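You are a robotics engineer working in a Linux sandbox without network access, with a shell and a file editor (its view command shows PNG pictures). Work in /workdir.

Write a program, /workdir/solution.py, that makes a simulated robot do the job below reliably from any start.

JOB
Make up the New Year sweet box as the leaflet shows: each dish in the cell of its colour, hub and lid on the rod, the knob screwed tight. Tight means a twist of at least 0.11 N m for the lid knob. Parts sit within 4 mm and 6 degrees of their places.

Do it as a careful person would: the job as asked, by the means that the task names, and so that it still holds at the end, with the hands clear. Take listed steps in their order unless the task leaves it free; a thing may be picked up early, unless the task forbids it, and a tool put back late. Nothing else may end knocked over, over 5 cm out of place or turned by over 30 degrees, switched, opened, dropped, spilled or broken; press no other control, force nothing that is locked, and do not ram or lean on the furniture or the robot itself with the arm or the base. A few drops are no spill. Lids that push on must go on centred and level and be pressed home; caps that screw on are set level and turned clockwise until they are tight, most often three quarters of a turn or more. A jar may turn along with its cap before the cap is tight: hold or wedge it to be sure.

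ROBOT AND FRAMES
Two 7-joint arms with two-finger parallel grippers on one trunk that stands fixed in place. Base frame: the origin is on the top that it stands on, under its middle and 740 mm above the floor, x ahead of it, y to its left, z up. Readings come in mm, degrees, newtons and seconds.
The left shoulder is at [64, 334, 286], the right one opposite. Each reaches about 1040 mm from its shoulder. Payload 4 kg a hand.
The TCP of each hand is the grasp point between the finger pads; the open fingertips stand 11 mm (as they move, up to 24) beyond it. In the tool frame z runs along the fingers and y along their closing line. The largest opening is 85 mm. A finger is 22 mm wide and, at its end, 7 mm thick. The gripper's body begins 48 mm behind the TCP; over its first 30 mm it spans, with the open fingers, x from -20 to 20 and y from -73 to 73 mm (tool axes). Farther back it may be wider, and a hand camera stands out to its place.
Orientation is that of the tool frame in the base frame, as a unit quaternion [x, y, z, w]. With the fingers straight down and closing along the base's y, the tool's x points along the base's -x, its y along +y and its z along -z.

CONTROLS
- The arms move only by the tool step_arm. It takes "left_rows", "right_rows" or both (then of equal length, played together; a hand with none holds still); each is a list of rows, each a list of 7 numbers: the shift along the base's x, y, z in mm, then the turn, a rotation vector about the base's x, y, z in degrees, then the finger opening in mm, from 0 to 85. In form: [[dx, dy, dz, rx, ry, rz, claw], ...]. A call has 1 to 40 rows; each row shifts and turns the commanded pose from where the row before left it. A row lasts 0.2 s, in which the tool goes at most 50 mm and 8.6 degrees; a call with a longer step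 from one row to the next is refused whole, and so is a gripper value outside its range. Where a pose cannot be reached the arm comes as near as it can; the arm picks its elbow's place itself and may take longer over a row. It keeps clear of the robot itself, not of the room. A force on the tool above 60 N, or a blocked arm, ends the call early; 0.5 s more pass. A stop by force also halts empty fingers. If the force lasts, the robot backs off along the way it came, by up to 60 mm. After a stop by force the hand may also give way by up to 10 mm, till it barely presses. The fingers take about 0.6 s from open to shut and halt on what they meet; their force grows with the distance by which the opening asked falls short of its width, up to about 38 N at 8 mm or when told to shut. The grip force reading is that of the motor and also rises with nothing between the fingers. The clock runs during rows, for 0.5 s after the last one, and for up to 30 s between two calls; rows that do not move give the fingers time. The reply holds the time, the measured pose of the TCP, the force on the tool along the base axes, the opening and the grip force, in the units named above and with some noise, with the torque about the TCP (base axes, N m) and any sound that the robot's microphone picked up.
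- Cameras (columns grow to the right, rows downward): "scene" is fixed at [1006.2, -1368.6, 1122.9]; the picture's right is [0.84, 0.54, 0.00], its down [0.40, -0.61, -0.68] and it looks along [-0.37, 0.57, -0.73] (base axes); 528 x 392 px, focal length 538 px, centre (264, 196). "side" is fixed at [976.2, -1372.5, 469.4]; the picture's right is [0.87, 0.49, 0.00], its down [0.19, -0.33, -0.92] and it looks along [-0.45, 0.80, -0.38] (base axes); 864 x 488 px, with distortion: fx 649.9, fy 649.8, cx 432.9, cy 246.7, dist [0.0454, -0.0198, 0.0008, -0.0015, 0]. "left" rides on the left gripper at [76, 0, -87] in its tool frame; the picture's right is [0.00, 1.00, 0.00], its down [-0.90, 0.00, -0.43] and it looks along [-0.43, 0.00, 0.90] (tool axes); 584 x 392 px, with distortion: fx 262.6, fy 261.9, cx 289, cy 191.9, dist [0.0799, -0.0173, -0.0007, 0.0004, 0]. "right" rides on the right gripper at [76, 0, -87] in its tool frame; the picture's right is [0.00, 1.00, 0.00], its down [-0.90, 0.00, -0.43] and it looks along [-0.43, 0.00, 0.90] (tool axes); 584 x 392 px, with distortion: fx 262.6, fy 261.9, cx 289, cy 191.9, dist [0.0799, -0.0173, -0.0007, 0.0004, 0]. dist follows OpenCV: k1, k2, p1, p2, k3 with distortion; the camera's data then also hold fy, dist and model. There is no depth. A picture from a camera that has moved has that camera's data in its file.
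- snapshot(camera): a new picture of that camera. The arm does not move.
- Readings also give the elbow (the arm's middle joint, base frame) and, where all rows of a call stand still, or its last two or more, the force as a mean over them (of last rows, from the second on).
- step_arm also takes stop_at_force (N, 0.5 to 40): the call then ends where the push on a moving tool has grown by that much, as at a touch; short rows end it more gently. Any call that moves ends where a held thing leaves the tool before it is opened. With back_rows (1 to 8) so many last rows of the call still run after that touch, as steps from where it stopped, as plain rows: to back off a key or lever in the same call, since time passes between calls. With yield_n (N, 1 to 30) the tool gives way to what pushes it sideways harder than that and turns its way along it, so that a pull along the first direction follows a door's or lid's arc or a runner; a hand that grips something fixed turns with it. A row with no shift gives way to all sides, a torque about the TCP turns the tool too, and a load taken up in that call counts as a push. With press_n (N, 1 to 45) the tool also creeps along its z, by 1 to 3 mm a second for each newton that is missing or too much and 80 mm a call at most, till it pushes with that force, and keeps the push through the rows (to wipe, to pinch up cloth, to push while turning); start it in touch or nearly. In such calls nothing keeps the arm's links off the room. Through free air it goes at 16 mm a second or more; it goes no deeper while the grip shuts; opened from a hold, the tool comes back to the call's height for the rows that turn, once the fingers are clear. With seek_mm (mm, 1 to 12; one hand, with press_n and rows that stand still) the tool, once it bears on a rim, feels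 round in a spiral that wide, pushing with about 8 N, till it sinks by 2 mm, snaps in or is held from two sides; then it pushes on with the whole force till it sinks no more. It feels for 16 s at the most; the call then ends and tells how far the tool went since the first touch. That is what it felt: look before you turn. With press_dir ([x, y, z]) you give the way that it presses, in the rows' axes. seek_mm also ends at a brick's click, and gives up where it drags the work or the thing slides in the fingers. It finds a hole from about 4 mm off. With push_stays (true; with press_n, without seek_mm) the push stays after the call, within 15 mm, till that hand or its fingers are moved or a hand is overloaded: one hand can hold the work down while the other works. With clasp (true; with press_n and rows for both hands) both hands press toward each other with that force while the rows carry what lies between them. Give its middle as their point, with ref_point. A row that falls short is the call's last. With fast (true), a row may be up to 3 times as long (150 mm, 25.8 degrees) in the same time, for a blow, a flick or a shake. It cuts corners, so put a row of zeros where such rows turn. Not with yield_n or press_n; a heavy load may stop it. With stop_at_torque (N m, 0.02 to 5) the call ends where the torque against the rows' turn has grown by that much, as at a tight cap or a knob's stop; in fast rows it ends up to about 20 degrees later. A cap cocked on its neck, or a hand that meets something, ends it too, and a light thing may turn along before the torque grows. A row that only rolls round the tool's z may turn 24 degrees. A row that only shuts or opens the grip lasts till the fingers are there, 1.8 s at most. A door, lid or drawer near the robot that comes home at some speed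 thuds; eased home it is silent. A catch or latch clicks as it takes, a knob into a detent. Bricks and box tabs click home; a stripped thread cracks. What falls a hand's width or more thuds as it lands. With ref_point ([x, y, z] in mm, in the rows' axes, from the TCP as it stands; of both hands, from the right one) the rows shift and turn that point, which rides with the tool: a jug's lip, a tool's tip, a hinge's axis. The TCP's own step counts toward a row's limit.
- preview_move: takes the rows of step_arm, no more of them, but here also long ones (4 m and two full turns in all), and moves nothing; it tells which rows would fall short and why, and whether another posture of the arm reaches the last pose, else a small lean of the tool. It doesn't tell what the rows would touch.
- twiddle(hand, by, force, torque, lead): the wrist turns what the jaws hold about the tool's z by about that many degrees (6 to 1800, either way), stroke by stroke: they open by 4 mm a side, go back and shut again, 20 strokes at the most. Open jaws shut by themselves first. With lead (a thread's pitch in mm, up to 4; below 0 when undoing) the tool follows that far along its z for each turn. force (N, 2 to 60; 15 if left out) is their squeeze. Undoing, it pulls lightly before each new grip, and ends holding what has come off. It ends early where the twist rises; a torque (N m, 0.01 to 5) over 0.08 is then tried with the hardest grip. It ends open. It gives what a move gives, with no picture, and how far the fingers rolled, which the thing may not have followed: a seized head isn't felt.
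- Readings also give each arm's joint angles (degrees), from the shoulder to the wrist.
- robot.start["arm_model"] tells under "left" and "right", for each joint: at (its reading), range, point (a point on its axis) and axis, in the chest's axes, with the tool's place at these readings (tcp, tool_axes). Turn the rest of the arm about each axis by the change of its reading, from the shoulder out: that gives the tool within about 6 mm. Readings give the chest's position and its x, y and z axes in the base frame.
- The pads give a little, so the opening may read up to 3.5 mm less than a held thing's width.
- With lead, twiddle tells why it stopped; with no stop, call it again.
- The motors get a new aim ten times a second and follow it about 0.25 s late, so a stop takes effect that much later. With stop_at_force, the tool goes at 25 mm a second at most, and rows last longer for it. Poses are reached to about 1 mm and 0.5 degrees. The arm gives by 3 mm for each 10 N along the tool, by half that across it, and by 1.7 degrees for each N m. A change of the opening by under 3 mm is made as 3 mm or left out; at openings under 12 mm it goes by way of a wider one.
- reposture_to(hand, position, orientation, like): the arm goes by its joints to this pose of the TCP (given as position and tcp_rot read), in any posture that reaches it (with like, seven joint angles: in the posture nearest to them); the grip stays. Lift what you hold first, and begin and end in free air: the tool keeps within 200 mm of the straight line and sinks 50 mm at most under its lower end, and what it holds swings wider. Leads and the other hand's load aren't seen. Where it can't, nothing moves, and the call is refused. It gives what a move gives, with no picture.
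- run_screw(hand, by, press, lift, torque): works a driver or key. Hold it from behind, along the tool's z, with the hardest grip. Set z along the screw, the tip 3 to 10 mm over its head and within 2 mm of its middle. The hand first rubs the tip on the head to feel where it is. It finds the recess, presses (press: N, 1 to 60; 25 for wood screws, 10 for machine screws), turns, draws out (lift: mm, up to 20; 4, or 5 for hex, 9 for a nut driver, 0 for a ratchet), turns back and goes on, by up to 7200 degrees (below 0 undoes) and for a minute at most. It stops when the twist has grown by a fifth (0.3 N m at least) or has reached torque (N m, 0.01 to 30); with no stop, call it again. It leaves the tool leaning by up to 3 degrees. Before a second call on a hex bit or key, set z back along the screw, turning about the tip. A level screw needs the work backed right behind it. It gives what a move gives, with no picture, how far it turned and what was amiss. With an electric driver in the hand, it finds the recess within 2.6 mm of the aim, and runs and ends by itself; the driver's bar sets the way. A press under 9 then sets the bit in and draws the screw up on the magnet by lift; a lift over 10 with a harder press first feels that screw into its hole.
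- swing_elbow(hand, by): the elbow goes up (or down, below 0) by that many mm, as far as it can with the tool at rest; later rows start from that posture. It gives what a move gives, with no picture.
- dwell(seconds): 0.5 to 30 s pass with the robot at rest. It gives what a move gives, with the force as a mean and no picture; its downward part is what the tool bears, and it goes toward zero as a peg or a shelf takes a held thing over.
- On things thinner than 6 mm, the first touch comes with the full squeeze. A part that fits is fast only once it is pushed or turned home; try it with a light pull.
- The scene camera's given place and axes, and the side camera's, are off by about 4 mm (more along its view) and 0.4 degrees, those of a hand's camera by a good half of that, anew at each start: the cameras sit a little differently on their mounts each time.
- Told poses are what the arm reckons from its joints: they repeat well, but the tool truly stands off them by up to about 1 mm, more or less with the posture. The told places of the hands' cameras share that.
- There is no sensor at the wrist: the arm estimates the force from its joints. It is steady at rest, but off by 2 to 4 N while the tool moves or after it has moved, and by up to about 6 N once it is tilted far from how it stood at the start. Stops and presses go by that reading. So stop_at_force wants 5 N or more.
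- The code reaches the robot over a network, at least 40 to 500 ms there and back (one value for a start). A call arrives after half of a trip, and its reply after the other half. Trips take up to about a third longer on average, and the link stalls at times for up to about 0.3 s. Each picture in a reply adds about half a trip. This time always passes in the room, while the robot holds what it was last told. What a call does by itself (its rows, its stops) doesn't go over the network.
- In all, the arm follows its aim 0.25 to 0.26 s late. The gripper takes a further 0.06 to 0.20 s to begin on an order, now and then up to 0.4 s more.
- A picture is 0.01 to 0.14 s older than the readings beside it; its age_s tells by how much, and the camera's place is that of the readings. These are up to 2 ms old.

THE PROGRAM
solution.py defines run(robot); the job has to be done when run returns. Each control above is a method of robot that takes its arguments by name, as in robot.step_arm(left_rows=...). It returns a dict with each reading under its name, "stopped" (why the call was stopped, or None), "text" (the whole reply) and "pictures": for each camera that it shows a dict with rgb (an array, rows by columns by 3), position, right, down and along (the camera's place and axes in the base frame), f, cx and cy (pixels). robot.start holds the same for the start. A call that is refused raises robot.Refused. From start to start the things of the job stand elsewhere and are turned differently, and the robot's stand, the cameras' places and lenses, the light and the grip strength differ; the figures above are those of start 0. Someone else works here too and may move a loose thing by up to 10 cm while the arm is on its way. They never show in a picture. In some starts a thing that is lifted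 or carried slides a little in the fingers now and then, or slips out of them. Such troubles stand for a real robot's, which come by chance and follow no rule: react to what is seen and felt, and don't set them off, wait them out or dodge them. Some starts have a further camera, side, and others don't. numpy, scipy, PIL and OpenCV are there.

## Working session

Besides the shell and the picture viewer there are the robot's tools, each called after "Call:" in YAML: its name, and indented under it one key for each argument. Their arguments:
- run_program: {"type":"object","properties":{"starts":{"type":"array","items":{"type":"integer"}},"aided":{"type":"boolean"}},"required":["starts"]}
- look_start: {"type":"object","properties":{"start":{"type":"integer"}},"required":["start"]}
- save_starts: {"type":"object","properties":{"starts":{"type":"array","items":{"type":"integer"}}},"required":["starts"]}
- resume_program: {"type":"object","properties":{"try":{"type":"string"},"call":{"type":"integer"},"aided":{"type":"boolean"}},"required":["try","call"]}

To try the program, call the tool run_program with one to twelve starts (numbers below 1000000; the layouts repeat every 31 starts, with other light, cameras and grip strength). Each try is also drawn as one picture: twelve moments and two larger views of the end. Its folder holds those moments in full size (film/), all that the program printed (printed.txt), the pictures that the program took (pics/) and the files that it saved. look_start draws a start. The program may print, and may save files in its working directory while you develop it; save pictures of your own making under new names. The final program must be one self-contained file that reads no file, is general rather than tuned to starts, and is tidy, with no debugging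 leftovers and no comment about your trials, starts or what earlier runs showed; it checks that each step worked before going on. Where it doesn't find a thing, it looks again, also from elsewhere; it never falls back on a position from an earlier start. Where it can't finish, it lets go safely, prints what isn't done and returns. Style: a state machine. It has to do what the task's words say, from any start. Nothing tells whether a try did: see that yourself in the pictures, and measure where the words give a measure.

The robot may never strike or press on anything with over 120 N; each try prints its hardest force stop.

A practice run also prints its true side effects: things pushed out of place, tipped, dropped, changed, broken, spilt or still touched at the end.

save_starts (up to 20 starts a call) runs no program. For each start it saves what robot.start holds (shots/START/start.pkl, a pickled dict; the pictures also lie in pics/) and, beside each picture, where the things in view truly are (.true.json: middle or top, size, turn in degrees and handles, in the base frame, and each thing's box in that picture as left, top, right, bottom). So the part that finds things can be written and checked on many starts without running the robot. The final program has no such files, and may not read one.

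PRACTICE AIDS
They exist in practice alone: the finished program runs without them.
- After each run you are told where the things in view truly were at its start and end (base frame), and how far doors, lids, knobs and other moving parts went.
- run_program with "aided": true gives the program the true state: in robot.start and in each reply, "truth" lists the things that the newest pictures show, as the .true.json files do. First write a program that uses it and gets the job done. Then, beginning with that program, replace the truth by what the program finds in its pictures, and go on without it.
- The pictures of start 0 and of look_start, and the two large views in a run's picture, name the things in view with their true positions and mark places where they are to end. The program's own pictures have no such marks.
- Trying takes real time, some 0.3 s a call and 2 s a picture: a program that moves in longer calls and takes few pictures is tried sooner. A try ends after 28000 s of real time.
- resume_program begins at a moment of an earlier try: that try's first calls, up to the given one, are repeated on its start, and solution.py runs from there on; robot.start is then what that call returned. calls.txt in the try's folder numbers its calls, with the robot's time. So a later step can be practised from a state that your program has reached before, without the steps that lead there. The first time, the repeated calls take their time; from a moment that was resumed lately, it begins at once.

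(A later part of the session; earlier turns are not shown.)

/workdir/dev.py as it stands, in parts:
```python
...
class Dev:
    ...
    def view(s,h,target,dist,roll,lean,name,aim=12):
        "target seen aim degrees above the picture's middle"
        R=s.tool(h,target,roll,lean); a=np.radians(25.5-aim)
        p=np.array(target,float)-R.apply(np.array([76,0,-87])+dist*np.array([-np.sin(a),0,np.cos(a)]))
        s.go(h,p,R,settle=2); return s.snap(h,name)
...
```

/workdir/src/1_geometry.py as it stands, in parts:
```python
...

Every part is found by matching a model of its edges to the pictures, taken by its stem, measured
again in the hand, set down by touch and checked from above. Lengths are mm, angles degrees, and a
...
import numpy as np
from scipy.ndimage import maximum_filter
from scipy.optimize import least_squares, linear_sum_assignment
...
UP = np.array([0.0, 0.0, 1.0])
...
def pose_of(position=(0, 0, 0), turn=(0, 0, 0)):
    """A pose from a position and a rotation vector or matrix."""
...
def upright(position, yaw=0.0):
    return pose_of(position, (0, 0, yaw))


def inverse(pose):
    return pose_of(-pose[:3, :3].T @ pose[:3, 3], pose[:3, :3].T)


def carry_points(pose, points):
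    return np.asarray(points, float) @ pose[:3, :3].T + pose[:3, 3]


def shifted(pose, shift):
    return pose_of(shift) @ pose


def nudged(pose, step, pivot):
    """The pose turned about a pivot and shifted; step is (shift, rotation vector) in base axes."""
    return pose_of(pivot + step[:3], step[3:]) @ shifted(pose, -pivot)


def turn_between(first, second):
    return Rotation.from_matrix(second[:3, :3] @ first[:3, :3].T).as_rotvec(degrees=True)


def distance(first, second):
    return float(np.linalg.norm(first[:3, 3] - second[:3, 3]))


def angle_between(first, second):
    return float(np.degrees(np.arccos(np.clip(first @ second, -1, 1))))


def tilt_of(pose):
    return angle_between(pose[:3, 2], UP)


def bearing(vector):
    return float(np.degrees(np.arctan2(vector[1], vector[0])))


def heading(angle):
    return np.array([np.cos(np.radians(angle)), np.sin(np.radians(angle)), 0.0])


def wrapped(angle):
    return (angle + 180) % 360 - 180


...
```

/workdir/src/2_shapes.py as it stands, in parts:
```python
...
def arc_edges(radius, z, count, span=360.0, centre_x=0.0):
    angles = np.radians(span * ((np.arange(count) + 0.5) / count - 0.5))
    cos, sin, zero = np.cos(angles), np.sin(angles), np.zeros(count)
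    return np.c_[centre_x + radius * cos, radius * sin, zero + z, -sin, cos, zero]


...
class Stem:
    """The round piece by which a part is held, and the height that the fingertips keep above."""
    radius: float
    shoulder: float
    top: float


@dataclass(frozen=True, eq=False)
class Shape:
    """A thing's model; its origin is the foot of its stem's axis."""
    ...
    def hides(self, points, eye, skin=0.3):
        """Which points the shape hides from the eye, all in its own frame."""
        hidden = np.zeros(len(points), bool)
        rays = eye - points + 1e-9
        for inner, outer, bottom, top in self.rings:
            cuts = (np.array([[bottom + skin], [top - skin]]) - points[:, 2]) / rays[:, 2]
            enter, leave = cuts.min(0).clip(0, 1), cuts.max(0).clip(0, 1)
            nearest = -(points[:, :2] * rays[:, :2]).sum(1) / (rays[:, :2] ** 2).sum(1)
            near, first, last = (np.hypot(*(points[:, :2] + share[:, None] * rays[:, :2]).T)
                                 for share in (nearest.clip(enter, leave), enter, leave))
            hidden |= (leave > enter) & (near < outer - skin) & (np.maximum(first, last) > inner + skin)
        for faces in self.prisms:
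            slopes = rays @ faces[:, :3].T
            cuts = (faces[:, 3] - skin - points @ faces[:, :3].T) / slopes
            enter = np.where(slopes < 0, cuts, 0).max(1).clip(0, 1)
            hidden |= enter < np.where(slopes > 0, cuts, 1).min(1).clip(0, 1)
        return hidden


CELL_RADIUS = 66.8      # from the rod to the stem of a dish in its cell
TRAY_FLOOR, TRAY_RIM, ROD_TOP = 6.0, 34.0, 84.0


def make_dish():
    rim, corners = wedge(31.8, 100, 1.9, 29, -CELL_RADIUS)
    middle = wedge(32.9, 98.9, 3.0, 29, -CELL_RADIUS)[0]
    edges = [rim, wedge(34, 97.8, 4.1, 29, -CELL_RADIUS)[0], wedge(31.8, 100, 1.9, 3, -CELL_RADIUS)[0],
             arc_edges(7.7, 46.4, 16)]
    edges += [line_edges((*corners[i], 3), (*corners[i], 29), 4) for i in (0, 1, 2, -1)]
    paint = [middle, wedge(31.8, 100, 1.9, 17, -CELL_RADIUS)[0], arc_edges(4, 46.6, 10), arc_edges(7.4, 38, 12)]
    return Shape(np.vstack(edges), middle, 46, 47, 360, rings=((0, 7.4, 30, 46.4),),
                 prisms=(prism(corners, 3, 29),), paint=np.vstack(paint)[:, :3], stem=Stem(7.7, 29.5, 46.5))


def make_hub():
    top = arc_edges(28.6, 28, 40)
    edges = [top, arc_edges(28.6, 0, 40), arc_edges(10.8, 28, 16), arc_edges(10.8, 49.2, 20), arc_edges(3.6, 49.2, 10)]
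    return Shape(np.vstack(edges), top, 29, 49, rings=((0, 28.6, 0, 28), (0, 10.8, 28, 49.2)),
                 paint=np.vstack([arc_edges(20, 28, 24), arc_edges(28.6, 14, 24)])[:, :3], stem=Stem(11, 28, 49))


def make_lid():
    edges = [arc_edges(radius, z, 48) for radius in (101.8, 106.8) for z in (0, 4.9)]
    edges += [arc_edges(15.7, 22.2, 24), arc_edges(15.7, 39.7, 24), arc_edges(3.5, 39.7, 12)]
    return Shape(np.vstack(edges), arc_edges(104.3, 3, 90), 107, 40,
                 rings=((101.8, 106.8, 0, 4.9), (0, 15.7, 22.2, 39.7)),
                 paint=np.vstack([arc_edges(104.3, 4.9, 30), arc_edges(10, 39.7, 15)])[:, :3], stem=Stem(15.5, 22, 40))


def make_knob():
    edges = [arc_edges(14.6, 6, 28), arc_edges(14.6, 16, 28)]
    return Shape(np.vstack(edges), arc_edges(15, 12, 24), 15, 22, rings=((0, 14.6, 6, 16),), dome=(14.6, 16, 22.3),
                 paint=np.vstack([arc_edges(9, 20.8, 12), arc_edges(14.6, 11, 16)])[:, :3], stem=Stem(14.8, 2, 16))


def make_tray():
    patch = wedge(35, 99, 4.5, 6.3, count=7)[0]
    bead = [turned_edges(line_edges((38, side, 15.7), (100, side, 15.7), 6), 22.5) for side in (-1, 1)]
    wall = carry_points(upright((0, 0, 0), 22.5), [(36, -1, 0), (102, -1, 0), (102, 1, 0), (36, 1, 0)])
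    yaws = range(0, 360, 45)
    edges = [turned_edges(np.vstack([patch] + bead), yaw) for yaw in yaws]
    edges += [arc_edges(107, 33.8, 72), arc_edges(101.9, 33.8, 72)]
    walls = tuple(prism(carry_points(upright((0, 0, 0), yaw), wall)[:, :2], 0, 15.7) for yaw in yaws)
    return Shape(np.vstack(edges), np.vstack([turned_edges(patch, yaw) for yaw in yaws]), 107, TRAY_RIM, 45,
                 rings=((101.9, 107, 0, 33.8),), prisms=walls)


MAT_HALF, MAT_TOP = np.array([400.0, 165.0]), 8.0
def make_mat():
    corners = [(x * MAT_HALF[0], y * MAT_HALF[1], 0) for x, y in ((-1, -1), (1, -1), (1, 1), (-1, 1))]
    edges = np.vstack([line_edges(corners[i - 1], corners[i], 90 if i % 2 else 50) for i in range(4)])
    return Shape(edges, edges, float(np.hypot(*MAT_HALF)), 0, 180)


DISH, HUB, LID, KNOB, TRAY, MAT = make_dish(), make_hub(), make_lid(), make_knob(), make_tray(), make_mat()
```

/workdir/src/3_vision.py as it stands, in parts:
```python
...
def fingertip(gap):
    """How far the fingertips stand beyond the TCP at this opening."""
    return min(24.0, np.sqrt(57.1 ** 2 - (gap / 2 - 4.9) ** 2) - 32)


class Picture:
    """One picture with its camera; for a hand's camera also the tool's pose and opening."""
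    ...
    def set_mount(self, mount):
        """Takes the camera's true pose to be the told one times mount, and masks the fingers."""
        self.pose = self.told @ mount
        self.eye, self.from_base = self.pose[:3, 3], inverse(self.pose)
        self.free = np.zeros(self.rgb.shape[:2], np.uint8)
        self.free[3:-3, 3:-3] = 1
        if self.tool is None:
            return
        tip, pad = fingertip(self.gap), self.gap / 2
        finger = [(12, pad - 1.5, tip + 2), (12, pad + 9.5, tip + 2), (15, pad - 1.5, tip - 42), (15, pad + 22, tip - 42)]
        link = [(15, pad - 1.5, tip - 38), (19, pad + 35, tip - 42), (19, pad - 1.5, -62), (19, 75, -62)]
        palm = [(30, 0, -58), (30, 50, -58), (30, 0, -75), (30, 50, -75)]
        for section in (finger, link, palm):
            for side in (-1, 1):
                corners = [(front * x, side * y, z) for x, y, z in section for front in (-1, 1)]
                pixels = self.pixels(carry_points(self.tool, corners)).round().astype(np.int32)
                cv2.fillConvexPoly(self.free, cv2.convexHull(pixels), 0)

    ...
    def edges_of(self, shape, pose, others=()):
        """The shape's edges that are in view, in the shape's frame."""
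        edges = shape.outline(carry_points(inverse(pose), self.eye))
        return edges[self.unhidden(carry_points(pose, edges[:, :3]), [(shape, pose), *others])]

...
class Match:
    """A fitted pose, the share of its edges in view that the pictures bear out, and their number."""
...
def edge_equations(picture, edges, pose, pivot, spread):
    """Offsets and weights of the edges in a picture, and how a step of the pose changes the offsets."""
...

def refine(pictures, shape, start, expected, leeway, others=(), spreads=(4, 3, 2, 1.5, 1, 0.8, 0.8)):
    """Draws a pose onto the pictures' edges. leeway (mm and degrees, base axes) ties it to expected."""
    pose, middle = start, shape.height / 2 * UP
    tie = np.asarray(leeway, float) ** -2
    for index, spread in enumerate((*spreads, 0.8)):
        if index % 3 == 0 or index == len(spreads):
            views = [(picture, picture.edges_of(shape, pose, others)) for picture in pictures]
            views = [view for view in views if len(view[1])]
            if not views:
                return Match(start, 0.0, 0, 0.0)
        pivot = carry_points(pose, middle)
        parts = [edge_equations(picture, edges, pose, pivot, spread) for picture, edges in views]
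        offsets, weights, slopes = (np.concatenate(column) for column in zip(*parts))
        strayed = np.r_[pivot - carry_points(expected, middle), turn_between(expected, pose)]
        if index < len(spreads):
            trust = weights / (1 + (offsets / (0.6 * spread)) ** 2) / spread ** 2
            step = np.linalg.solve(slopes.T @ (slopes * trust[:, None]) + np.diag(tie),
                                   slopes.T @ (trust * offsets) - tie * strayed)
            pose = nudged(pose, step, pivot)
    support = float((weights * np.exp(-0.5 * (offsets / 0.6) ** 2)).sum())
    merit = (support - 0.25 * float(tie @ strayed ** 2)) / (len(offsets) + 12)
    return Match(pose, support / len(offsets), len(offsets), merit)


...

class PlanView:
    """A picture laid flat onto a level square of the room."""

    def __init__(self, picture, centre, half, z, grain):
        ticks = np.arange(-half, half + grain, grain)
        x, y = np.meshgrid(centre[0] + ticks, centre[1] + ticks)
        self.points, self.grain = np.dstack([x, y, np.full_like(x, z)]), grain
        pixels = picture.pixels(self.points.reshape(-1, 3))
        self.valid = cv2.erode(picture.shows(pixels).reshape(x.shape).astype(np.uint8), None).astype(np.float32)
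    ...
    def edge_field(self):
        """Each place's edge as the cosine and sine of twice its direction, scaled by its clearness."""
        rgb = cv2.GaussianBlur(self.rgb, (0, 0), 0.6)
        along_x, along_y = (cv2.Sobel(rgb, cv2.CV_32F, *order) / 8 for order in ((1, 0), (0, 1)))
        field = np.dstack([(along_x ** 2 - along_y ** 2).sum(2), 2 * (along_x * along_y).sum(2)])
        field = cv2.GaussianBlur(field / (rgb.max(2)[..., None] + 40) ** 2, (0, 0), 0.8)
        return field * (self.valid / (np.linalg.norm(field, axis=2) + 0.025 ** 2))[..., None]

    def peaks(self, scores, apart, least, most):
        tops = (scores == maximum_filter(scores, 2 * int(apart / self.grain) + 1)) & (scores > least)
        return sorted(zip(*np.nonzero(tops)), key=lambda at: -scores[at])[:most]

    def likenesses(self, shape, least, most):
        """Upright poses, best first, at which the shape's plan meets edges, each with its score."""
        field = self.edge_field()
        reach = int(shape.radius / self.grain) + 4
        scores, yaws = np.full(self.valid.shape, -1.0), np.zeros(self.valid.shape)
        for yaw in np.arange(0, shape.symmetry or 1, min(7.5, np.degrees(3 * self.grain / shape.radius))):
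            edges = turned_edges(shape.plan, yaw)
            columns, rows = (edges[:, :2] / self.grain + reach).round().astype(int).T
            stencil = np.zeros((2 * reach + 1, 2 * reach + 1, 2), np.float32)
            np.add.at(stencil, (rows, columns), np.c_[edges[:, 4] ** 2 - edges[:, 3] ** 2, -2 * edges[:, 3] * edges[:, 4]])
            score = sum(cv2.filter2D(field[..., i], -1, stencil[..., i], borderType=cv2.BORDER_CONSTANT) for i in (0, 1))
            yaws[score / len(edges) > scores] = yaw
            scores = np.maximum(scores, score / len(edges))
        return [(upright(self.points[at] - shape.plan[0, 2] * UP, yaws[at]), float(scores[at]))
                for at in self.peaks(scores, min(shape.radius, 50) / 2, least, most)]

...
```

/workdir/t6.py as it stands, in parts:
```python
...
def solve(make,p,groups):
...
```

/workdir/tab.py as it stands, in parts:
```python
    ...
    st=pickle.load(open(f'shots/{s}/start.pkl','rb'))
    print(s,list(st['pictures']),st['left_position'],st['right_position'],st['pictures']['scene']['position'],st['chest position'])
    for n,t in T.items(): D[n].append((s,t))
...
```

```bash
cd /workdir && python3 - <<'EOF'
import re
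p='src/2_shapes.py'; s=open(p).read()
s=s.replace('''    """The round piece by which a part is held, and the height that the fingertips keep above."""
    radius: float
    shoulder: float
    top: float
''','''    """The round piece by which a part is held, and the height that the fingertips keep above."""
    radius: float
    bottom: float
    top: float
    keep_above: float
''')
s=s.replace('''            hidden |= enter < np.where(slopes > 0, cuts, 1).min(1).clip(0, 1)
        return hidden
''','''            hidden |= enter < np.where(slopes > 0, cuts, 1).min(1).clip(0, 1)
        if self.dome:
            radius, bottom, top = self.dome
            starts, runs = np.array([points - bottom * UP, rays]) / (radius, radius, top - bottom)
            shares = (-(starts * runs).sum(1) / (runs ** 2).sum(1)).clip(0, 1)
            hidden |= (shares > 0) & (np.linalg.norm(starts + shares[:, None] * runs, axis=1) < 0.98)
        return hidden

    def columns(self, pose):
        """Upright cylinders that enclose it, as rows of x, y, radius and top."""
        lean = np.sin(np.radians(min(tilt_of(pose), 90)))
        rows = []
        for radius, z in ((self.radius, self.deck), (self.stem.radius, self.height)):
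            x, y, top = carry_points(pose, z * UP)
            rows.append((x, y, radius, top + radius * lean))
        return rows
''')
s=s.replace('''    radius: float
    height: float
    symmetry''','''    radius: float
    height: float
    deck: float = 0.0           # the height of its body, above which only the stem rises
    symmetry''')
s=s.replace('middle, 46, 47, 360, rings','middle, 46, 47, 29, 360, rings').replace('Stem(7.7, 29.5, 46.5)','Stem(7.7, 29.5, 46.5, 31.5)')
s=s.replace('''    edges = [top, arc_edges(28.6, 0, 40), arc_edges(10.8, 28, 16), arc_edges(10.8, 49.2, 20), arc_edges(3.6, 49.2, 10)]
    return Shape(np.vstack(edges), top, 29, 49, rings=((0, 28.6, 0, 28), (0, 10.8, 28, 49.2)),
                 paint=np.vstack([arc_edges(20, 28, 24), arc_edges(28.6, 14, 24)])[:, :3], stem=Stem(11, 28, 49))''',
'''    edges = [top, arc_edges(28.6, 0, 40), arc_edges(10.7, 28, 16), arc_edges(10.7, 49.4, 20), arc_edges(3.6, 49.4, 10)]
    paint = [arc_edges(20, 28, 24), arc_edges(28.6, 14, 24)]
    return Shape(np.vstack(edges), top, 29, 49, 28, rings=((0, 28.6, 0, 28), (0, 10.7, 28, 49.4)),
                 paint=np.vstack(paint)[:, :3], stem=Stem(11, 28, 49, 30.5))''')
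s=s.replace('''    return Shape(np.vstack(edges), arc_edges(104.3, 3, 90), 107, 40,
                 rings=((101.8, 106.8, 0, 4.9), (0, 15.7, 22.2, 39.7)),
                 paint=np.vstack([arc_edges(104.3, 4.9, 30), arc_edges(10, 39.7, 15)])[:, :3], stem=Stem(15.5, 22, 40))''',
'''    paint = [arc_edges(104.3, 4.9, 30), arc_edges(10, 39.7, 15)]
    return Shape(np.vstack(edges), arc_edges(104.3, 3, 90), 107, 40, 22,
                 rings=((101.8, 106.8, 0, 4.9), (0, 15.7, 22.2, 39.7)),
                 paint=np.vstack(paint)[:, :3], stem=Stem(15.5, 22, 40, 24.5))''')
s=s.replace('''    edges = [arc_edges(14.6, 6, 28), arc_edges(14.6, 16, 28)]
    return Shape(np.vstack(edges), arc_edges(15, 12, 24), 15, 22, rings=((0, 14.6, 6, 16),), dome=(14.6, 16, 22.3),
                 paint=np.vstack([arc_edges(9, 20.8, 12), arc_edges(14.6, 11, 16)])[:, :3], stem=Stem(14.8, 2, 16))''',
'''    edges = [arc_edges(14.65, 6.9, 28), arc_edges(14.65, 15.9, 28)]
    paint = [arc_edges(9, 21.2, 12), arc_edges(15.1, 11, 16)]
    return Shape(np.vstack(edges), arc_edges(15, 12, 24), 15, 22, 16, rings=((0, 14.65, 6.9, 15.9),),
                 dome=(15, 13, 22.8), paint=np.vstack(paint)[:, :3], stem=Stem(14.8, 7, 16, 3.5))''')
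s=s.replace('''107, TRAY_RIM, 45,
                 rings=((101.9, 107, 0, 33.8),), prisms=walls)''','''107, ROD_TOP,
                 TRAY_RIM, 45, rings=((101.9, 107, 0, 33.8),), prisms=walls, stem=Stem(3, TRAY_FLOOR, ROD_TOP, 0))''')
s=s.replace('float(np.hypot(*MAT_HALF)), 0, 180)','float(np.hypot(*MAT_HALF)), 0, symmetry=180)')
s=s.replace('''make_tray(), make_mat()
''','''make_tray(), make_mat()
CELL_PAINT = np.vstack([arc_edges(radius, TRAY_FLOOR + 0.3, 7, 26, -CELL_RADIUS) for radius in (50, 56, 90, 94)])[:, :3]
CELL_PAINT -= TRAY_FLOOR * UP
''')
open(p,'w').write(s)

p='src/3_vision.py'; s=open(p).read()
s=s.replace("link = [(15, pad - 1.5, tip - 38), (19, pad + 35, tip - 42), (19, pad - 1.5, -62), (19, 75, -62)]","link = [(15, pad - 1.5, tip - 38), (17, pad + 32, tip - 48), (19, pad - 1.5, -62), (19, 75, -62)]")
s=s.replace("(15, pad - 1.5, tip - 42), (15, pad + 22, tip - 42)]","(13, pad - 1.5, tip - 42), (13, pad + 20, tip - 42)]")
a=s.index('def refine('); b=s.index('class PlanView')
s=s[:a]+'''def leeway(shift, turn, frame=np.eye(4)):
    """How far a pose may lie from the expected one: six steps along and about the frame's axes."""
    axes = frame[:3, :3]
    return block_diag(axes * shift, axes * turn)


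def refine(pictures, shape, start, expected, freedom, others=(), spreads=(4, 3, 2, 1.5, 1, 0.8, 0.8)):
    """Draws a pose onto the pictures' edges; the leeway ties it to the expected one."""
    pose, middle = start, shape.deck * UP
    tie = np.linalg.inv(freedom @ freedom.T)
    for index, spread in enumerate((*spreads, 0.8)):
        if index % 3 == 0 or index == len(spreads):
            views = [(picture, picture.edges_of(shape, pose, others)) for picture in pictures]
            views = [view for view in views if len(view[1])]
            if not views:
                return Match(start, 0.0, 0, 0.0)
        pivot = carry_points(pose, middle)
        parts = [edge_equations(picture, edges, pose, pivot, spread) for picture, edges in views]
        offsets, weights, slopes = (np.concatenate(column) for column in zip(*parts))
        strayed = np.r_[pivot - carry_points(expected, middle), turn_between(expected, pose)]
        if index < len(spreads):
            trust = weights / (1 + (offsets / (0.6 * spread)) ** 2) / spread ** 2
            step = np.linalg.solve(slopes.T @ (slopes * trust[:, None]) + tie, slopes.T @ (trust * offsets) - tie @ strayed)
            pose = nudged(pose, step, pivot)
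    support = float((weights * np.exp(-0.5 * (offsets / 0.6) ** 2)).sum())
    merit = (support - 0.25 * float(strayed @ tie @ strayed)) / (len(offsets) + 12)
    return Match(pose, support / len(offsets), len(offsets), merit)


def fit(pictures, shape, guesses, freedom, others=(), tries=12):
    """The best match from the guessed poses and from starts scattered round them."""
    scatter = np.random.default_rng(0)
    best, tied_to = max(((refine(pictures, shape, guess, guess, freedom, others), guess) for guess in guesses),
                        key=lambda pair: pair[0].merit)
    for index in range(tries):
        origin, share = (best.pose, 0.4) if index % 2 else (tied_to, 0.8)
        start = nudged(origin, share * freedom @ scatter.normal(size=6), carry_points(origin, shape.deck * UP))
        spreads = (2, 1.5, 1.5, 1, 0.8, 0.8) if index % 2 else (4, 3, 2, 1.5, 1, 0.8, 0.8)
        match = refine(pictures, shape, start, tied_to, freedom, others, spreads)
        if match.merit > best.merit:
            best = match
    return best


def calibrate(pictures, trays):
    """The camera's mount and the tray's pose that make the tray's poses in several pictures agree."""
    marks = arc_edges(80, 15, 6)[:, :3]
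    seen = [carry_points(picture.from_base @ tray, marks) for picture, tray in zip(pictures, trays)]
    first = upright((*trays[0][:2, 3], MAT_TOP), bearing(trays[0][:3, 0]))

    def unpack(values):
        return pose_of(values[:3], values[3:6]), nudged(first, values[6:], first[:3, 3])

    def misses(values):
        mount, tray = unpack(values)
        apart = [carry_points(picture.told @ mount, points) - carry_points(tray, marks)
                 for picture, points in zip(pictures, seen)]
        return np.r_[np.ravel(apart) / 0.5, values / (4, 4, 4, 0.3, 0.3, 0.3, 50, 50, 0.3, 0.05, 0.05, 10)]

    solution = least_squares(misses, np.zeros(12), loss="soft_l1")
    return *unpack(solution.x), 0.5 * float(np.sqrt(np.mean(solution.fun[:-12] ** 2)))


'''+s[b:]
s=s.replace('''    def likenesses(self, shape, least, most):
        """Upright poses, best first, at which the shape's plan meets edges, each with its score."""
        field = self.edge_field()
''','''    def likenesses(self, shape, least, most, more_views=()):
        """Upright poses, best first, at which the shape's plan meets edges, each with its score."""
        views = [self, *more_views]
        field = sum(view.edge_field() for view in views) / sum(view.valid for view in views).clip(1)[..., None]
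''')
open(p,'w').write(s)
p='src/1_geometry.py'; s=open(p).read()
s=s.replace("from scipy.ndimage","from scipy.linalg import block_diag\nfrom scipy.ndimage")
s=s.replace('''def angle_between(''','''def apart(first, second):
    """The distance between two poses as seen from above."""
    return float(np.linalg.norm(first[:2, 3] - second[:2, 3]))


def excess(value, limit, scale):
    """A cost that is nothing up to the limit and grows with the square beyond it."""
    return max(0.0, (value - limit) / scale) ** 2


def angle_between(''')
open(p,'w').write(s)
s=open('src/3_vision.py').read().replace("apart = [carry","gaps = [carry").replace("np.ravel(apart)","np.ravel(gaps)").replace("                 for picture, points in zip(pictures, seen)]","                for picture, points in zip(pictures, seen)]").replace("def peaks(self, scores, apart,","def peaks(self, scores, spacing,").replace("int(apart / self.grain)","int(spacing / self.grain)")
open('src/3_vision.py','w').write(s)
EOF
cat > src/4_arm.py <<'EOF'

# --------------------------------------------------------------------------------------------- arm

class Trouble(Exception):
    """A step did not go as planned."""


class OutOfReach(Trouble):
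    """The working arm has no way to get there."""


class Dropped(Trouble):
    """The held part has left the fingers."""


UPPER_ARM, FOREARM, HAND_LENGTH = 421.0, 314.0, 310.0
OPEN = 85.0
FREE_HEIGHT = 135.0     # with the TCP this high the empty hand passes over the rod
MOST_ROWS = 40


class Arm:
    """One arm with its hand and camera. aim is the pose last asked for, tool the one last read."""

    def __init__(self, robot, side):
        self.robot, self.side = robot, side
        model = robot.start["arm_model"][side]
        chest = pose_of(robot.start["chest position"], np.transpose(robot.start["chest axes"]))
        self.shoulder = carry_points(chest, [*model["point"][0][:2], model["point"][1][2]])
        self.roll_sense = -np.sign(np.dot(model["axis"][6], model["tool_axes"][2]))
        self.read(robot.start)
        self.aim, self.claw, self.load = self.tool, OPEN, None
        self.mount, self.white, self.calibrated = np.eye(4), np.ones(3), False

    def read(self, reply):
        turn = Rotation.from_quat(reply[f"{self.side}_tcp_rot"]).as_matrix()
        self.tool = pose_of(reply[f"{self.side}_position"], turn)
        self.gap = reply[f"{self.side}_finger_gap"]
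        self.last_joint = reply[f"{self.side}_joint angles"][6] * self.roll_sense

    def look(self):
        shot = self.robot.snapshot(camera=self.side)["pictures"][self.side]
        return Picture(shot, self.tool, self.gap, self.mount)

    # Where the arm can go

    def polar(self, point):
        offset = np.subtract(point[:2], self.shoulder[:2])
        return float(np.hypot(*offset)), bearing(offset)

    def roll(self, pose):
        """The hand's turn about the vertical: 0 with the camera outward, the middle of the last joint's range."""
        return wrapped(bearing(pose[:3, 1]) + 90 - self.polar(pose[:3, 3])[1])

    def stance(self, point, roll, lean=0.0):
        """The tool at a point, fingers down; a positive lean raises the camera."""
        return upright(point, self.polar(point)[1] + roll + 180) @ pose_of(turn=(0, 180 + lean, 0))

    def strain(self, pose):
        """Nothing for an easy pose, growing toward the arm's limits and infinite beyond them."""
        wrist = pose[:3, 3] - HAND_LENGTH * pose[:3, 2] - self.shoulder
        span, roll = np.linalg.norm(wrist), abs(self.roll(pose))
        if not 255 < span < 725 or roll > 165:
            return np.inf
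        pitch = np.arcsin(wrist[2] / span) - np.arccos((FOREARM ** 2 + span ** 2 - UPPER_ARM ** 2) / (2 * FOREARM * span))
        bend = angle_between(np.cos(pitch) * heading(bearing(wrist)) + np.sin(pitch) * UP, pose[:3, 2])
        return (excess(span, 685, 20) + excess(285, span, 20) + excess(roll, 125, 25) + excess(22, bend, 15)
                + excess(bend, 100, 5) + excess(200, np.hypot(*wrist[:2]), 40))

    def arc(self, start, goal, pace):
        """Poses a row apart that swing round the arm's base and never roll past the joint's end."""
        (radius, azimuth), (goal_radius, goal_azimuth) = self.polar(start[:3, 3]), self.polar(goal[:3, 3])
        reach, swing, rise = goal_radius - radius, goal_azimuth - azimuth, goal[2, 3] - start[2, 3]
        spin = self.roll(goal) - self.roll(start) + swing
        spun = upright((0, 0, 0), spin) @ start
        tip = turn_between(spun, goal)
        length = np.linalg.norm([reach, np.radians(swing) * max(radius, goal_radius), rise])
        count = int(np.ceil(max(length / pace, (abs(spin) + np.linalg.norm(tip)) / min(7.5, pace / 4), 0.1)))
        poses = []
        for share in np.arange(1, count + 1) / count:
            pose = upright((0, 0, 0), (share - 1) * spin) @ pose_of(turn=share * tip) @ spun
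            pose[:3, 3] = self.shoulder + (radius + share * reach) * heading(azimuth + share * swing)
            pose[2, 3] = start[2, 3] + share * rise
            poses.append(pose)
        return poses

    def route(self, goal, floor=lambda pose: FREE_HEIGHT):
        """Up, across and down to the goal; floor gives the TCP's least height on the way across."""
        def lifted(pose):
            return shifted(pose, max(0.0, floor(pose) - pose[2, 3]) * UP)

        pace = 24 if self.load else 38
        first, last = lifted(self.aim), lifted(goal)
        across = [lifted(pose) for pose in self.arc(first, last, pace)]
        return [*self.arc(self.aim, first, pace), first, *across, last, *self.arc(last, goal, pace)]

    def can_follow(self, poses):
        """Asks the robot whether the poses are in reach, one after the other."""
        poses = poses[::-max(2, int(np.ceil(len(poses) / MOST_ROWS)))][::-1]
        rows = [[*(goal[:3, 3] - start[:3, 3]).tolist(), *turn_between(start, goal).tolist(), self.claw]
                for start, goal in zip([self.aim, *poses], poses)]
        try:
            return "fall short" not in self.robot.preview_move(**{f"{self.side}_rows": rows})["text"]
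        except self.robot.Refused:
            return False

    # Moving

    def row_to(self, pose):
        shift, turn = (pose[:3, 3] - self.aim[:3, 3]).round(1), turn_between(self.aim, pose).round(1)
        self.aim = nudged(self.aim, np.r_[shift, turn], self.aim[:3, 3])
        return [*shift.tolist(), *turn.tolist(), self.claw]

    def play(self, poses, **options):
        """Takes the tool through the poses, a row each, and tells whether it got through."""
        for first in range(0, len(poses), MOST_ROWS):
            rows = [self.row_to(pose) for pose in poses[first:first + MOST_ROWS]]
            reply = self.robot.step_arm(**{f"{self.side}_rows": rows}, **options)
            self.read(reply)
            astray = distance(self.aim, self.tool) > 8 or np.linalg.norm(turn_between(self.aim, self.tool)) > 4
            if reply["stopped"] or astray:
                self.aim = self.tool
            if self.load and self.gap < self.load - 5:
                self.load = None
                raise Dropped("it slipped out of the fingers")
            if reply["stopped"] or astray:
                return False
        return True

    def wait(self, rows, **options):
        return self.play([self.aim] * rows, **options)

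    def follow(self, poses):
        """Moves through free air and comes to rest. Half of what the tool misses is put down to the aim."""
        if not self.play(poses + poses[-1:] * 2):
            self.wait(3)
            raise Trouble("the arm was held up on its way")
        miss = np.r_[self.tool[:3, 3] - self.aim[:3, 3], turn_between(self.aim, self.tool)]
        self.aim = nudged(self.aim, miss / 2, self.aim[:3, 3])

    def glide(self, goal, pace=20):
        self.follow(self.arc(self.aim, goal, pace))

    def rise(self, height, pace=15):
        self.glide(shifted(self.aim, height * UP), pace)

    def settle_at(self, goal, point=(0, 0, 0), within=0.35):
        """Brings a point of the tool exactly to where it lies in the goal, as seen from above."""
        for _ in range(4):
            self.glide(goal, 10)
            if np.linalg.norm((carry_points(goal, point) - carry_points(self.tool, point))[:2]) < within:
                return

    def feel_to(self, goal, pace=2.5):
        """Creeps to the goal unless it bears on something before; tells how much of the way is left."""
        for _ in range(4):
            before = self.tool
            if self.play(self.arc(self.aim, goal, pace), stop_at_force=9):
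                return 0.0
            if distance(before, self.tool) < 1.5:
                break
        return distance(self.tool, goal)

    def seek(self):
        """Feels round for the hole under a part that bears on its rim."""
        self.wait(3, press_n=8, seek_mm=4, press_dir=[0, 0, -1])
        self.aim = self.tool

    def shut_on(self, width):
        self.claw = 0.0
        self.wait(5)
        if abs(self.gap - width) > 3:
            raise Trouble(f"the fingers shut to {self.gap:.0f} mm, not {width:.0f}")
        self.load = width

    def open_to(self, claw):
        self.claw, self.load = float(claw), None
        self.wait(5)

    def unwind(self):
        """Rolls the hand away from the end of its last joint."""
        if abs(self.last_joint) > 155:
            back = np.array([0, 0, 0, 0, 0, -6.0 * np.sign(self.last_joint)])
            self.follow([nudged(self.aim, rows * back, self.aim[:3, 3]) for rows in range(1, 6)])

    def park(self, work=None):
        """Draws the hand in and up, and swings it outward as far as it takes to clear the work."""
        self.unwind()
        azimuth, roll = self.polar(self.aim[:3, 3])[1], self.roll(self.aim)
        outward = np.sign(self.shoulder[1])
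        for swing in range(0, 200, 10):
            spot = self.shoulder + 300 * heading(azimuth + outward * swing) + 115 * UP
            if swing == 0:
                self.glide(self.stance(spot, roll), 38)
            if work is None or np.linalg.norm(spot[:2] - work[:2]) > 540 or outward * azimuth + swing > 80:
                break
        self.glide(self.stance(spot, roll), 38)

EOF
cat > src/5_planning.py <<'EOF'

# ---------------------------------------------------------------------------------------- planning

@dataclass(eq=False)
class Part:
    """A thing to be put into the box. seat is its place in the tray's frame, pose where it was last seen."""
    name: str
    shape: Shape
    tint: np.ndarray
    seat: np.ndarray
    entry: float                # the height in the tray's frame below which it may touch the box
    pose: np.ndarray = None
    placed: bool = False
    fell: bool = False
    setbacks: int = 0


CAMERA = np.array([76.0, 0.0, -87.0])
HAND_BALLS = np.array([(0, 55, -62, 20), (0, -55, -62, 20), (0, 0, -95, 45), (0, 0, -150, 48), (*CAMERA, 22),
                       (45, 0, -100, 22), (55, 0, -165, 35), (0, 0, -225, 48)], float)


def hand_balls(tool, gap):
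    """The hand as balls: centres in the base frame, and radii."""
    tip, pad = fingertip(gap), gap / 2
    finger = [(7, pad + 3.5, tip - 4, 4), (-7, pad + 3.5, tip - 4, 4), (0, pad + 6, tip - 20, 11),
              (0, pad + 12, tip - 40, 15), (0, pad + 22, -38, 18)]
    balls = np.vstack([finger, np.multiply(finger, (1, -1, 1, 1)), HAND_BALLS])
    return carry_points(tool, balls[:, :3]), balls[:, 3]


def grips(shape, pose):
    """Tool poses that hold the part's stem, each with a cost for leaning and for a shallow hold."""
    stem = shape.stem
    middle = (stem.bottom + stem.top) / 2
    band = np.linspace(stem.bottom, stem.top, 15) - middle
    for turn in range(0, 360, 15):
        for lean in (0, 8, -8, 16, -16, 24, -24, 30, -30, 36, -36, 42, -42, 48, -48):
            tool = pose @ upright(middle * UP, turn) @ pose_of(turn=(0, 180 + lean, 0))
            if tool[2, 2] > -0.5:
                continue
            sin, cos = np.sin(np.radians(lean)), np.cos(np.radians(lean))
            choices = []
            for aside in (0, 2.5, -2.5, 5, -5, 7, -7):
                ends = np.array([aside - 11, aside + 11])
                lowest = tool[2, 3] + (ends * tool[2, 0]).min() - abs(tool[2, 1]) * (stem.radius + 18)
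                depth = min((middle - stem.keep_above + (ends * sin).min()) / cos, (MAT_TOP + 1.5 - lowest) / tool[2, 2])
                covered = np.mean((abs(band * sin - aside) < 9) & (-band * cos < depth))
                choices.append((excess(0.8, covered, 0.15) + (aside / 15) ** 2, aside, depth, covered))
            cost, aside, depth, covered = min(choices)
            if covered > 0.35:
                cost += (lean / (18 if lean > 0 else 14)) ** 2
                yield tool @ pose_of((aside, 0, depth - fingertip(2 * stem.radius))), cost


def hover_over(tool, height=50):
    """The tool drawn up between its own fingers' planes."""
    way = UP - tool[2, 1] * tool[:3, 1]
    return shifted(tool, height * way / np.linalg.norm(way))


class Room:
    """What is known to stand where, and the poses that keep clear of it."""

    def __init__(self, arms):
        self.tray, self.mat, self.parts = None, None, []
        self.fixtures = [(0, 0, 1e5, MAT_TOP), (0, 0, 55, 300)] + [(*arm.shoulder[:2], 45, 300) for arm in arms]

    def move_tray(self, pose):
        self.tray = pose
        for part in self.parts:
            if part.placed:
                part.pose = pose @ part.seat

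    def bodies(self, but=None):
        """The (shape, pose) pairs of all known things."""
        parts = [(part.shape, part.pose) for part in self.parts if part is not but and part.pose is not None]
        return parts + ([] if self.tray is None else [(TRAY, self.tray)])

    def bodies_near(self, pose, but=None):
        """Those that may hide some of a thing at this pose."""
        return [(shape, other) for shape, other in self.bodies(but) if apart(pose, other) < shape.radius + 90]

    def columns(self, but=None):
        return np.array(self.fixtures + [row for shape, pose in self.bodies(but) for row in shape.columns(pose)])

    def overhang(self, points):
        """How far the points lie outside the mat; negative inside it."""
        return (abs(carry_points(inverse(self.mat), points)[..., :2]) - MAT_HALF).max(-1)

    def hazard(self, tool, gap, columns):
        """The cost of coming near known things, or of sticking out low beyond the mat among unknown ones."""
        centres, radii = hand_balls(tool, gap)
        beside = np.linalg.norm(centres[:, None, :2] - columns[:, :2], axis=2) - columns[:, 2]
        clearance = np.hypot(beside.clip(0), (centres[:, 2:] - columns[:, 3]).clip(0)).min(1) - radii
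        if clearance.min() < 0.5:
            return np.inf
        cost = 2 * float((1 - clearance / radii.clip(0, 20)).clip(0).max()) ** 2
        if self.mat is not None:
            beyond = self.overhang(centres) + radii - 0.25 * centres[:, 2]
            cost += excess(beyond[centres[:, 2] - radii < 330].max(initial=0), 20, 45)
        return cost

    def viewpoints(self, arm, target, away, slant=0, unlike=()):
        """Tool poses, best first, from which the camera sees the target that far away and that far off the vertical."""
        columns, options = self.columns(), []
        for roll in range(-150, 151, 25):
            for lean in (-35, -20, -10, 0, 12, 24, 36, 48):
                for off_axis in (4, 12, 20):
                    sight = np.array([-np.sin(np.radians(off_axis)), 0, np.cos(np.radians(off_axis))])
                    tool = arm.stance(target, roll, lean) @ pose_of(-CAMERA - away * sight)
                    cost = arm.strain(tool)
                    if cost == np.inf:
                        continue
                    cost += self.hazard(tool, OPEN, columns) + ((abs(lean - off_axis) - slant) / 14) ** 2
                    cost += ((off_axis - 12) / 9) ** 2 + (lean / 50) ** 2 + abs(roll - arm.roll(arm.aim)) / 200
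                    cost += sum(excess(95, angle_between(tool[:3, 1], other.tool[:3, 1]), 35) for other in unlike)
                    options.append((cost, tool))
        return ranked(options)

    def set_downs(self, arm, part, hold, target, turns):
        """(cost, tool pose) pairs, best first, that bring a part so held to the target, turned by any of the turns."""
        columns, options = self.columns(but=part), []
        for turn in turns:
            tool = target @ upright((0, 0, 0), turn) @ inverse(hold)
            cost = max(arm.strain(tool), arm.strain(shifted(tool, (CARRY_HIGH - target[2, 3]) * UP)))
            if cost < np.inf:
                options.append((cost + self.hazard(tool, 2 * part.shape.stem.radius + 12, columns), tool))
        return sorted((option for option in options if option[0] < np.inf), key=lambda option: option[0])

    def seatings(self, arm, part, hold):
        turns = (0,) if part.shape.symmetry else range(0, 360, 20)
        return self.set_downs(arm, part, hold, self.tray @ part.seat, turns)

    def grasps(self, arm, part):
        """Tool poses, best first, that take the part; those from which it can go straight to its seat are favoured."""
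        columns, options = self.columns(but=part), []
        for tool, cost in grips(part.shape, part.pose):
            cost += max(arm.strain(tool), arm.strain(shifted(tool, (FREE_HEIGHT - tool[2, 3]) * UP)))
            if cost < np.inf:
                cost += self.hazard(tool, grasp_opening(part.shape), columns) + self.hazard(hover_over(tool), OPEN, columns) / 4
                options.append((cost + abs(arm.roll(tool) - arm.roll(arm.aim)) / 300, tool))
        totals = []
        for cost, tool in sorted(options, key=lambda option: option[0])[:60]:
            seatings = self.seatings(arm, part, inverse(tool) @ part.pose)
            totals.append((cost + min([STAGING_COST] + [seating[0] for seating in seatings]), tool))
        return ranked(totals)

    def free_spots(self, arm, part):
        """Bare places on the mat, best first, where a part can be set down and taken anew."""
        others = np.array([(*pose[:2, 3], shape.radius) for shape, pose in self.bodies(but=part)])
        options = []
        for x in np.arange(-MAT_HALF[0], MAT_HALF[0], 15):
            for y in np.arange(-MAT_HALF[1], MAT_HALF[1], 15):
                spot = upright((*carry_points(self.mat, (x, y, 0))[:2], MAT_TOP))
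                inside = -self.overhang(spot[:3, 3]) - part.shape.radius
                room = (np.linalg.norm(others[:, :2] - spot[:2, 3], axis=1) - others[:, 2]).min() - part.shape.radius
                if inside > 5 and room > 3:
                    radius = arm.polar(spot[:3, 3])[0]
                    options.append((excess(40, inside, 25) + excess(35, room, 12) + excess(300, radius, 30)
                                    + excess(radius, 600, 40) + apart(spot, arm.tool) / 200, spot))
        return ranked(options)

    def carry_floor(self, shape, hold):
        """For a part so held, the TCP's least height at a pose: over the loose things, and over the rod near it."""
        def floor(tool):
            pose = tool @ hold
            nearness = np.clip((shape.radius + 60 - apart(pose, self.tray)) / 45, 0, 1)
            sag = shape.radius * np.sin(np.radians(min(tilt_of(pose), 90)))
            return tool[2, 3] - pose[2, 3] + sag + CARRY_LOW + nearness * (CARRY_HIGH - CARRY_LOW)
        return floor


CARRY_LOW, CARRY_HIGH = 72.0, 104.0
STAGING_COST = 6.0


def grasp_opening(shape):
    return 2 * shape.stem.radius + 22


def ranked(options):
    return [thing for cost, thing in sorted(options, key=lambda option: option[0]) if cost < np.inf]

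EOF
python3 -c "
import pickle
st=pickle.load(open('/workdir/shots/1/start.pkl','rb'))
for h in ('left','right'): print(st['arm_model'][h]['axis'][6], st['arm_model'][h]['tool_axes'], st[h+'_joint angles'])"
```

```text
[0.0007, -0.0009, -1.0] [[-1.0, -0.0003, -0.0007], [-0.0003, 1.0, -0.0009], [0.0007, -0.0009, -1.0]] [20.4, 35.6, -44.0, 55.7, 24.0, 96.4, 124.3]
[0.0004, -0.0006, 1.0] [[-1.0, -0.0001, 0.0004], [-0.0001, 1.0, 0.0006], [-0.0004, 0.0006, -1.0]] [-56.2, 24.8, 24.3, 81.5, -10.2, 76.0, -98.9]
```

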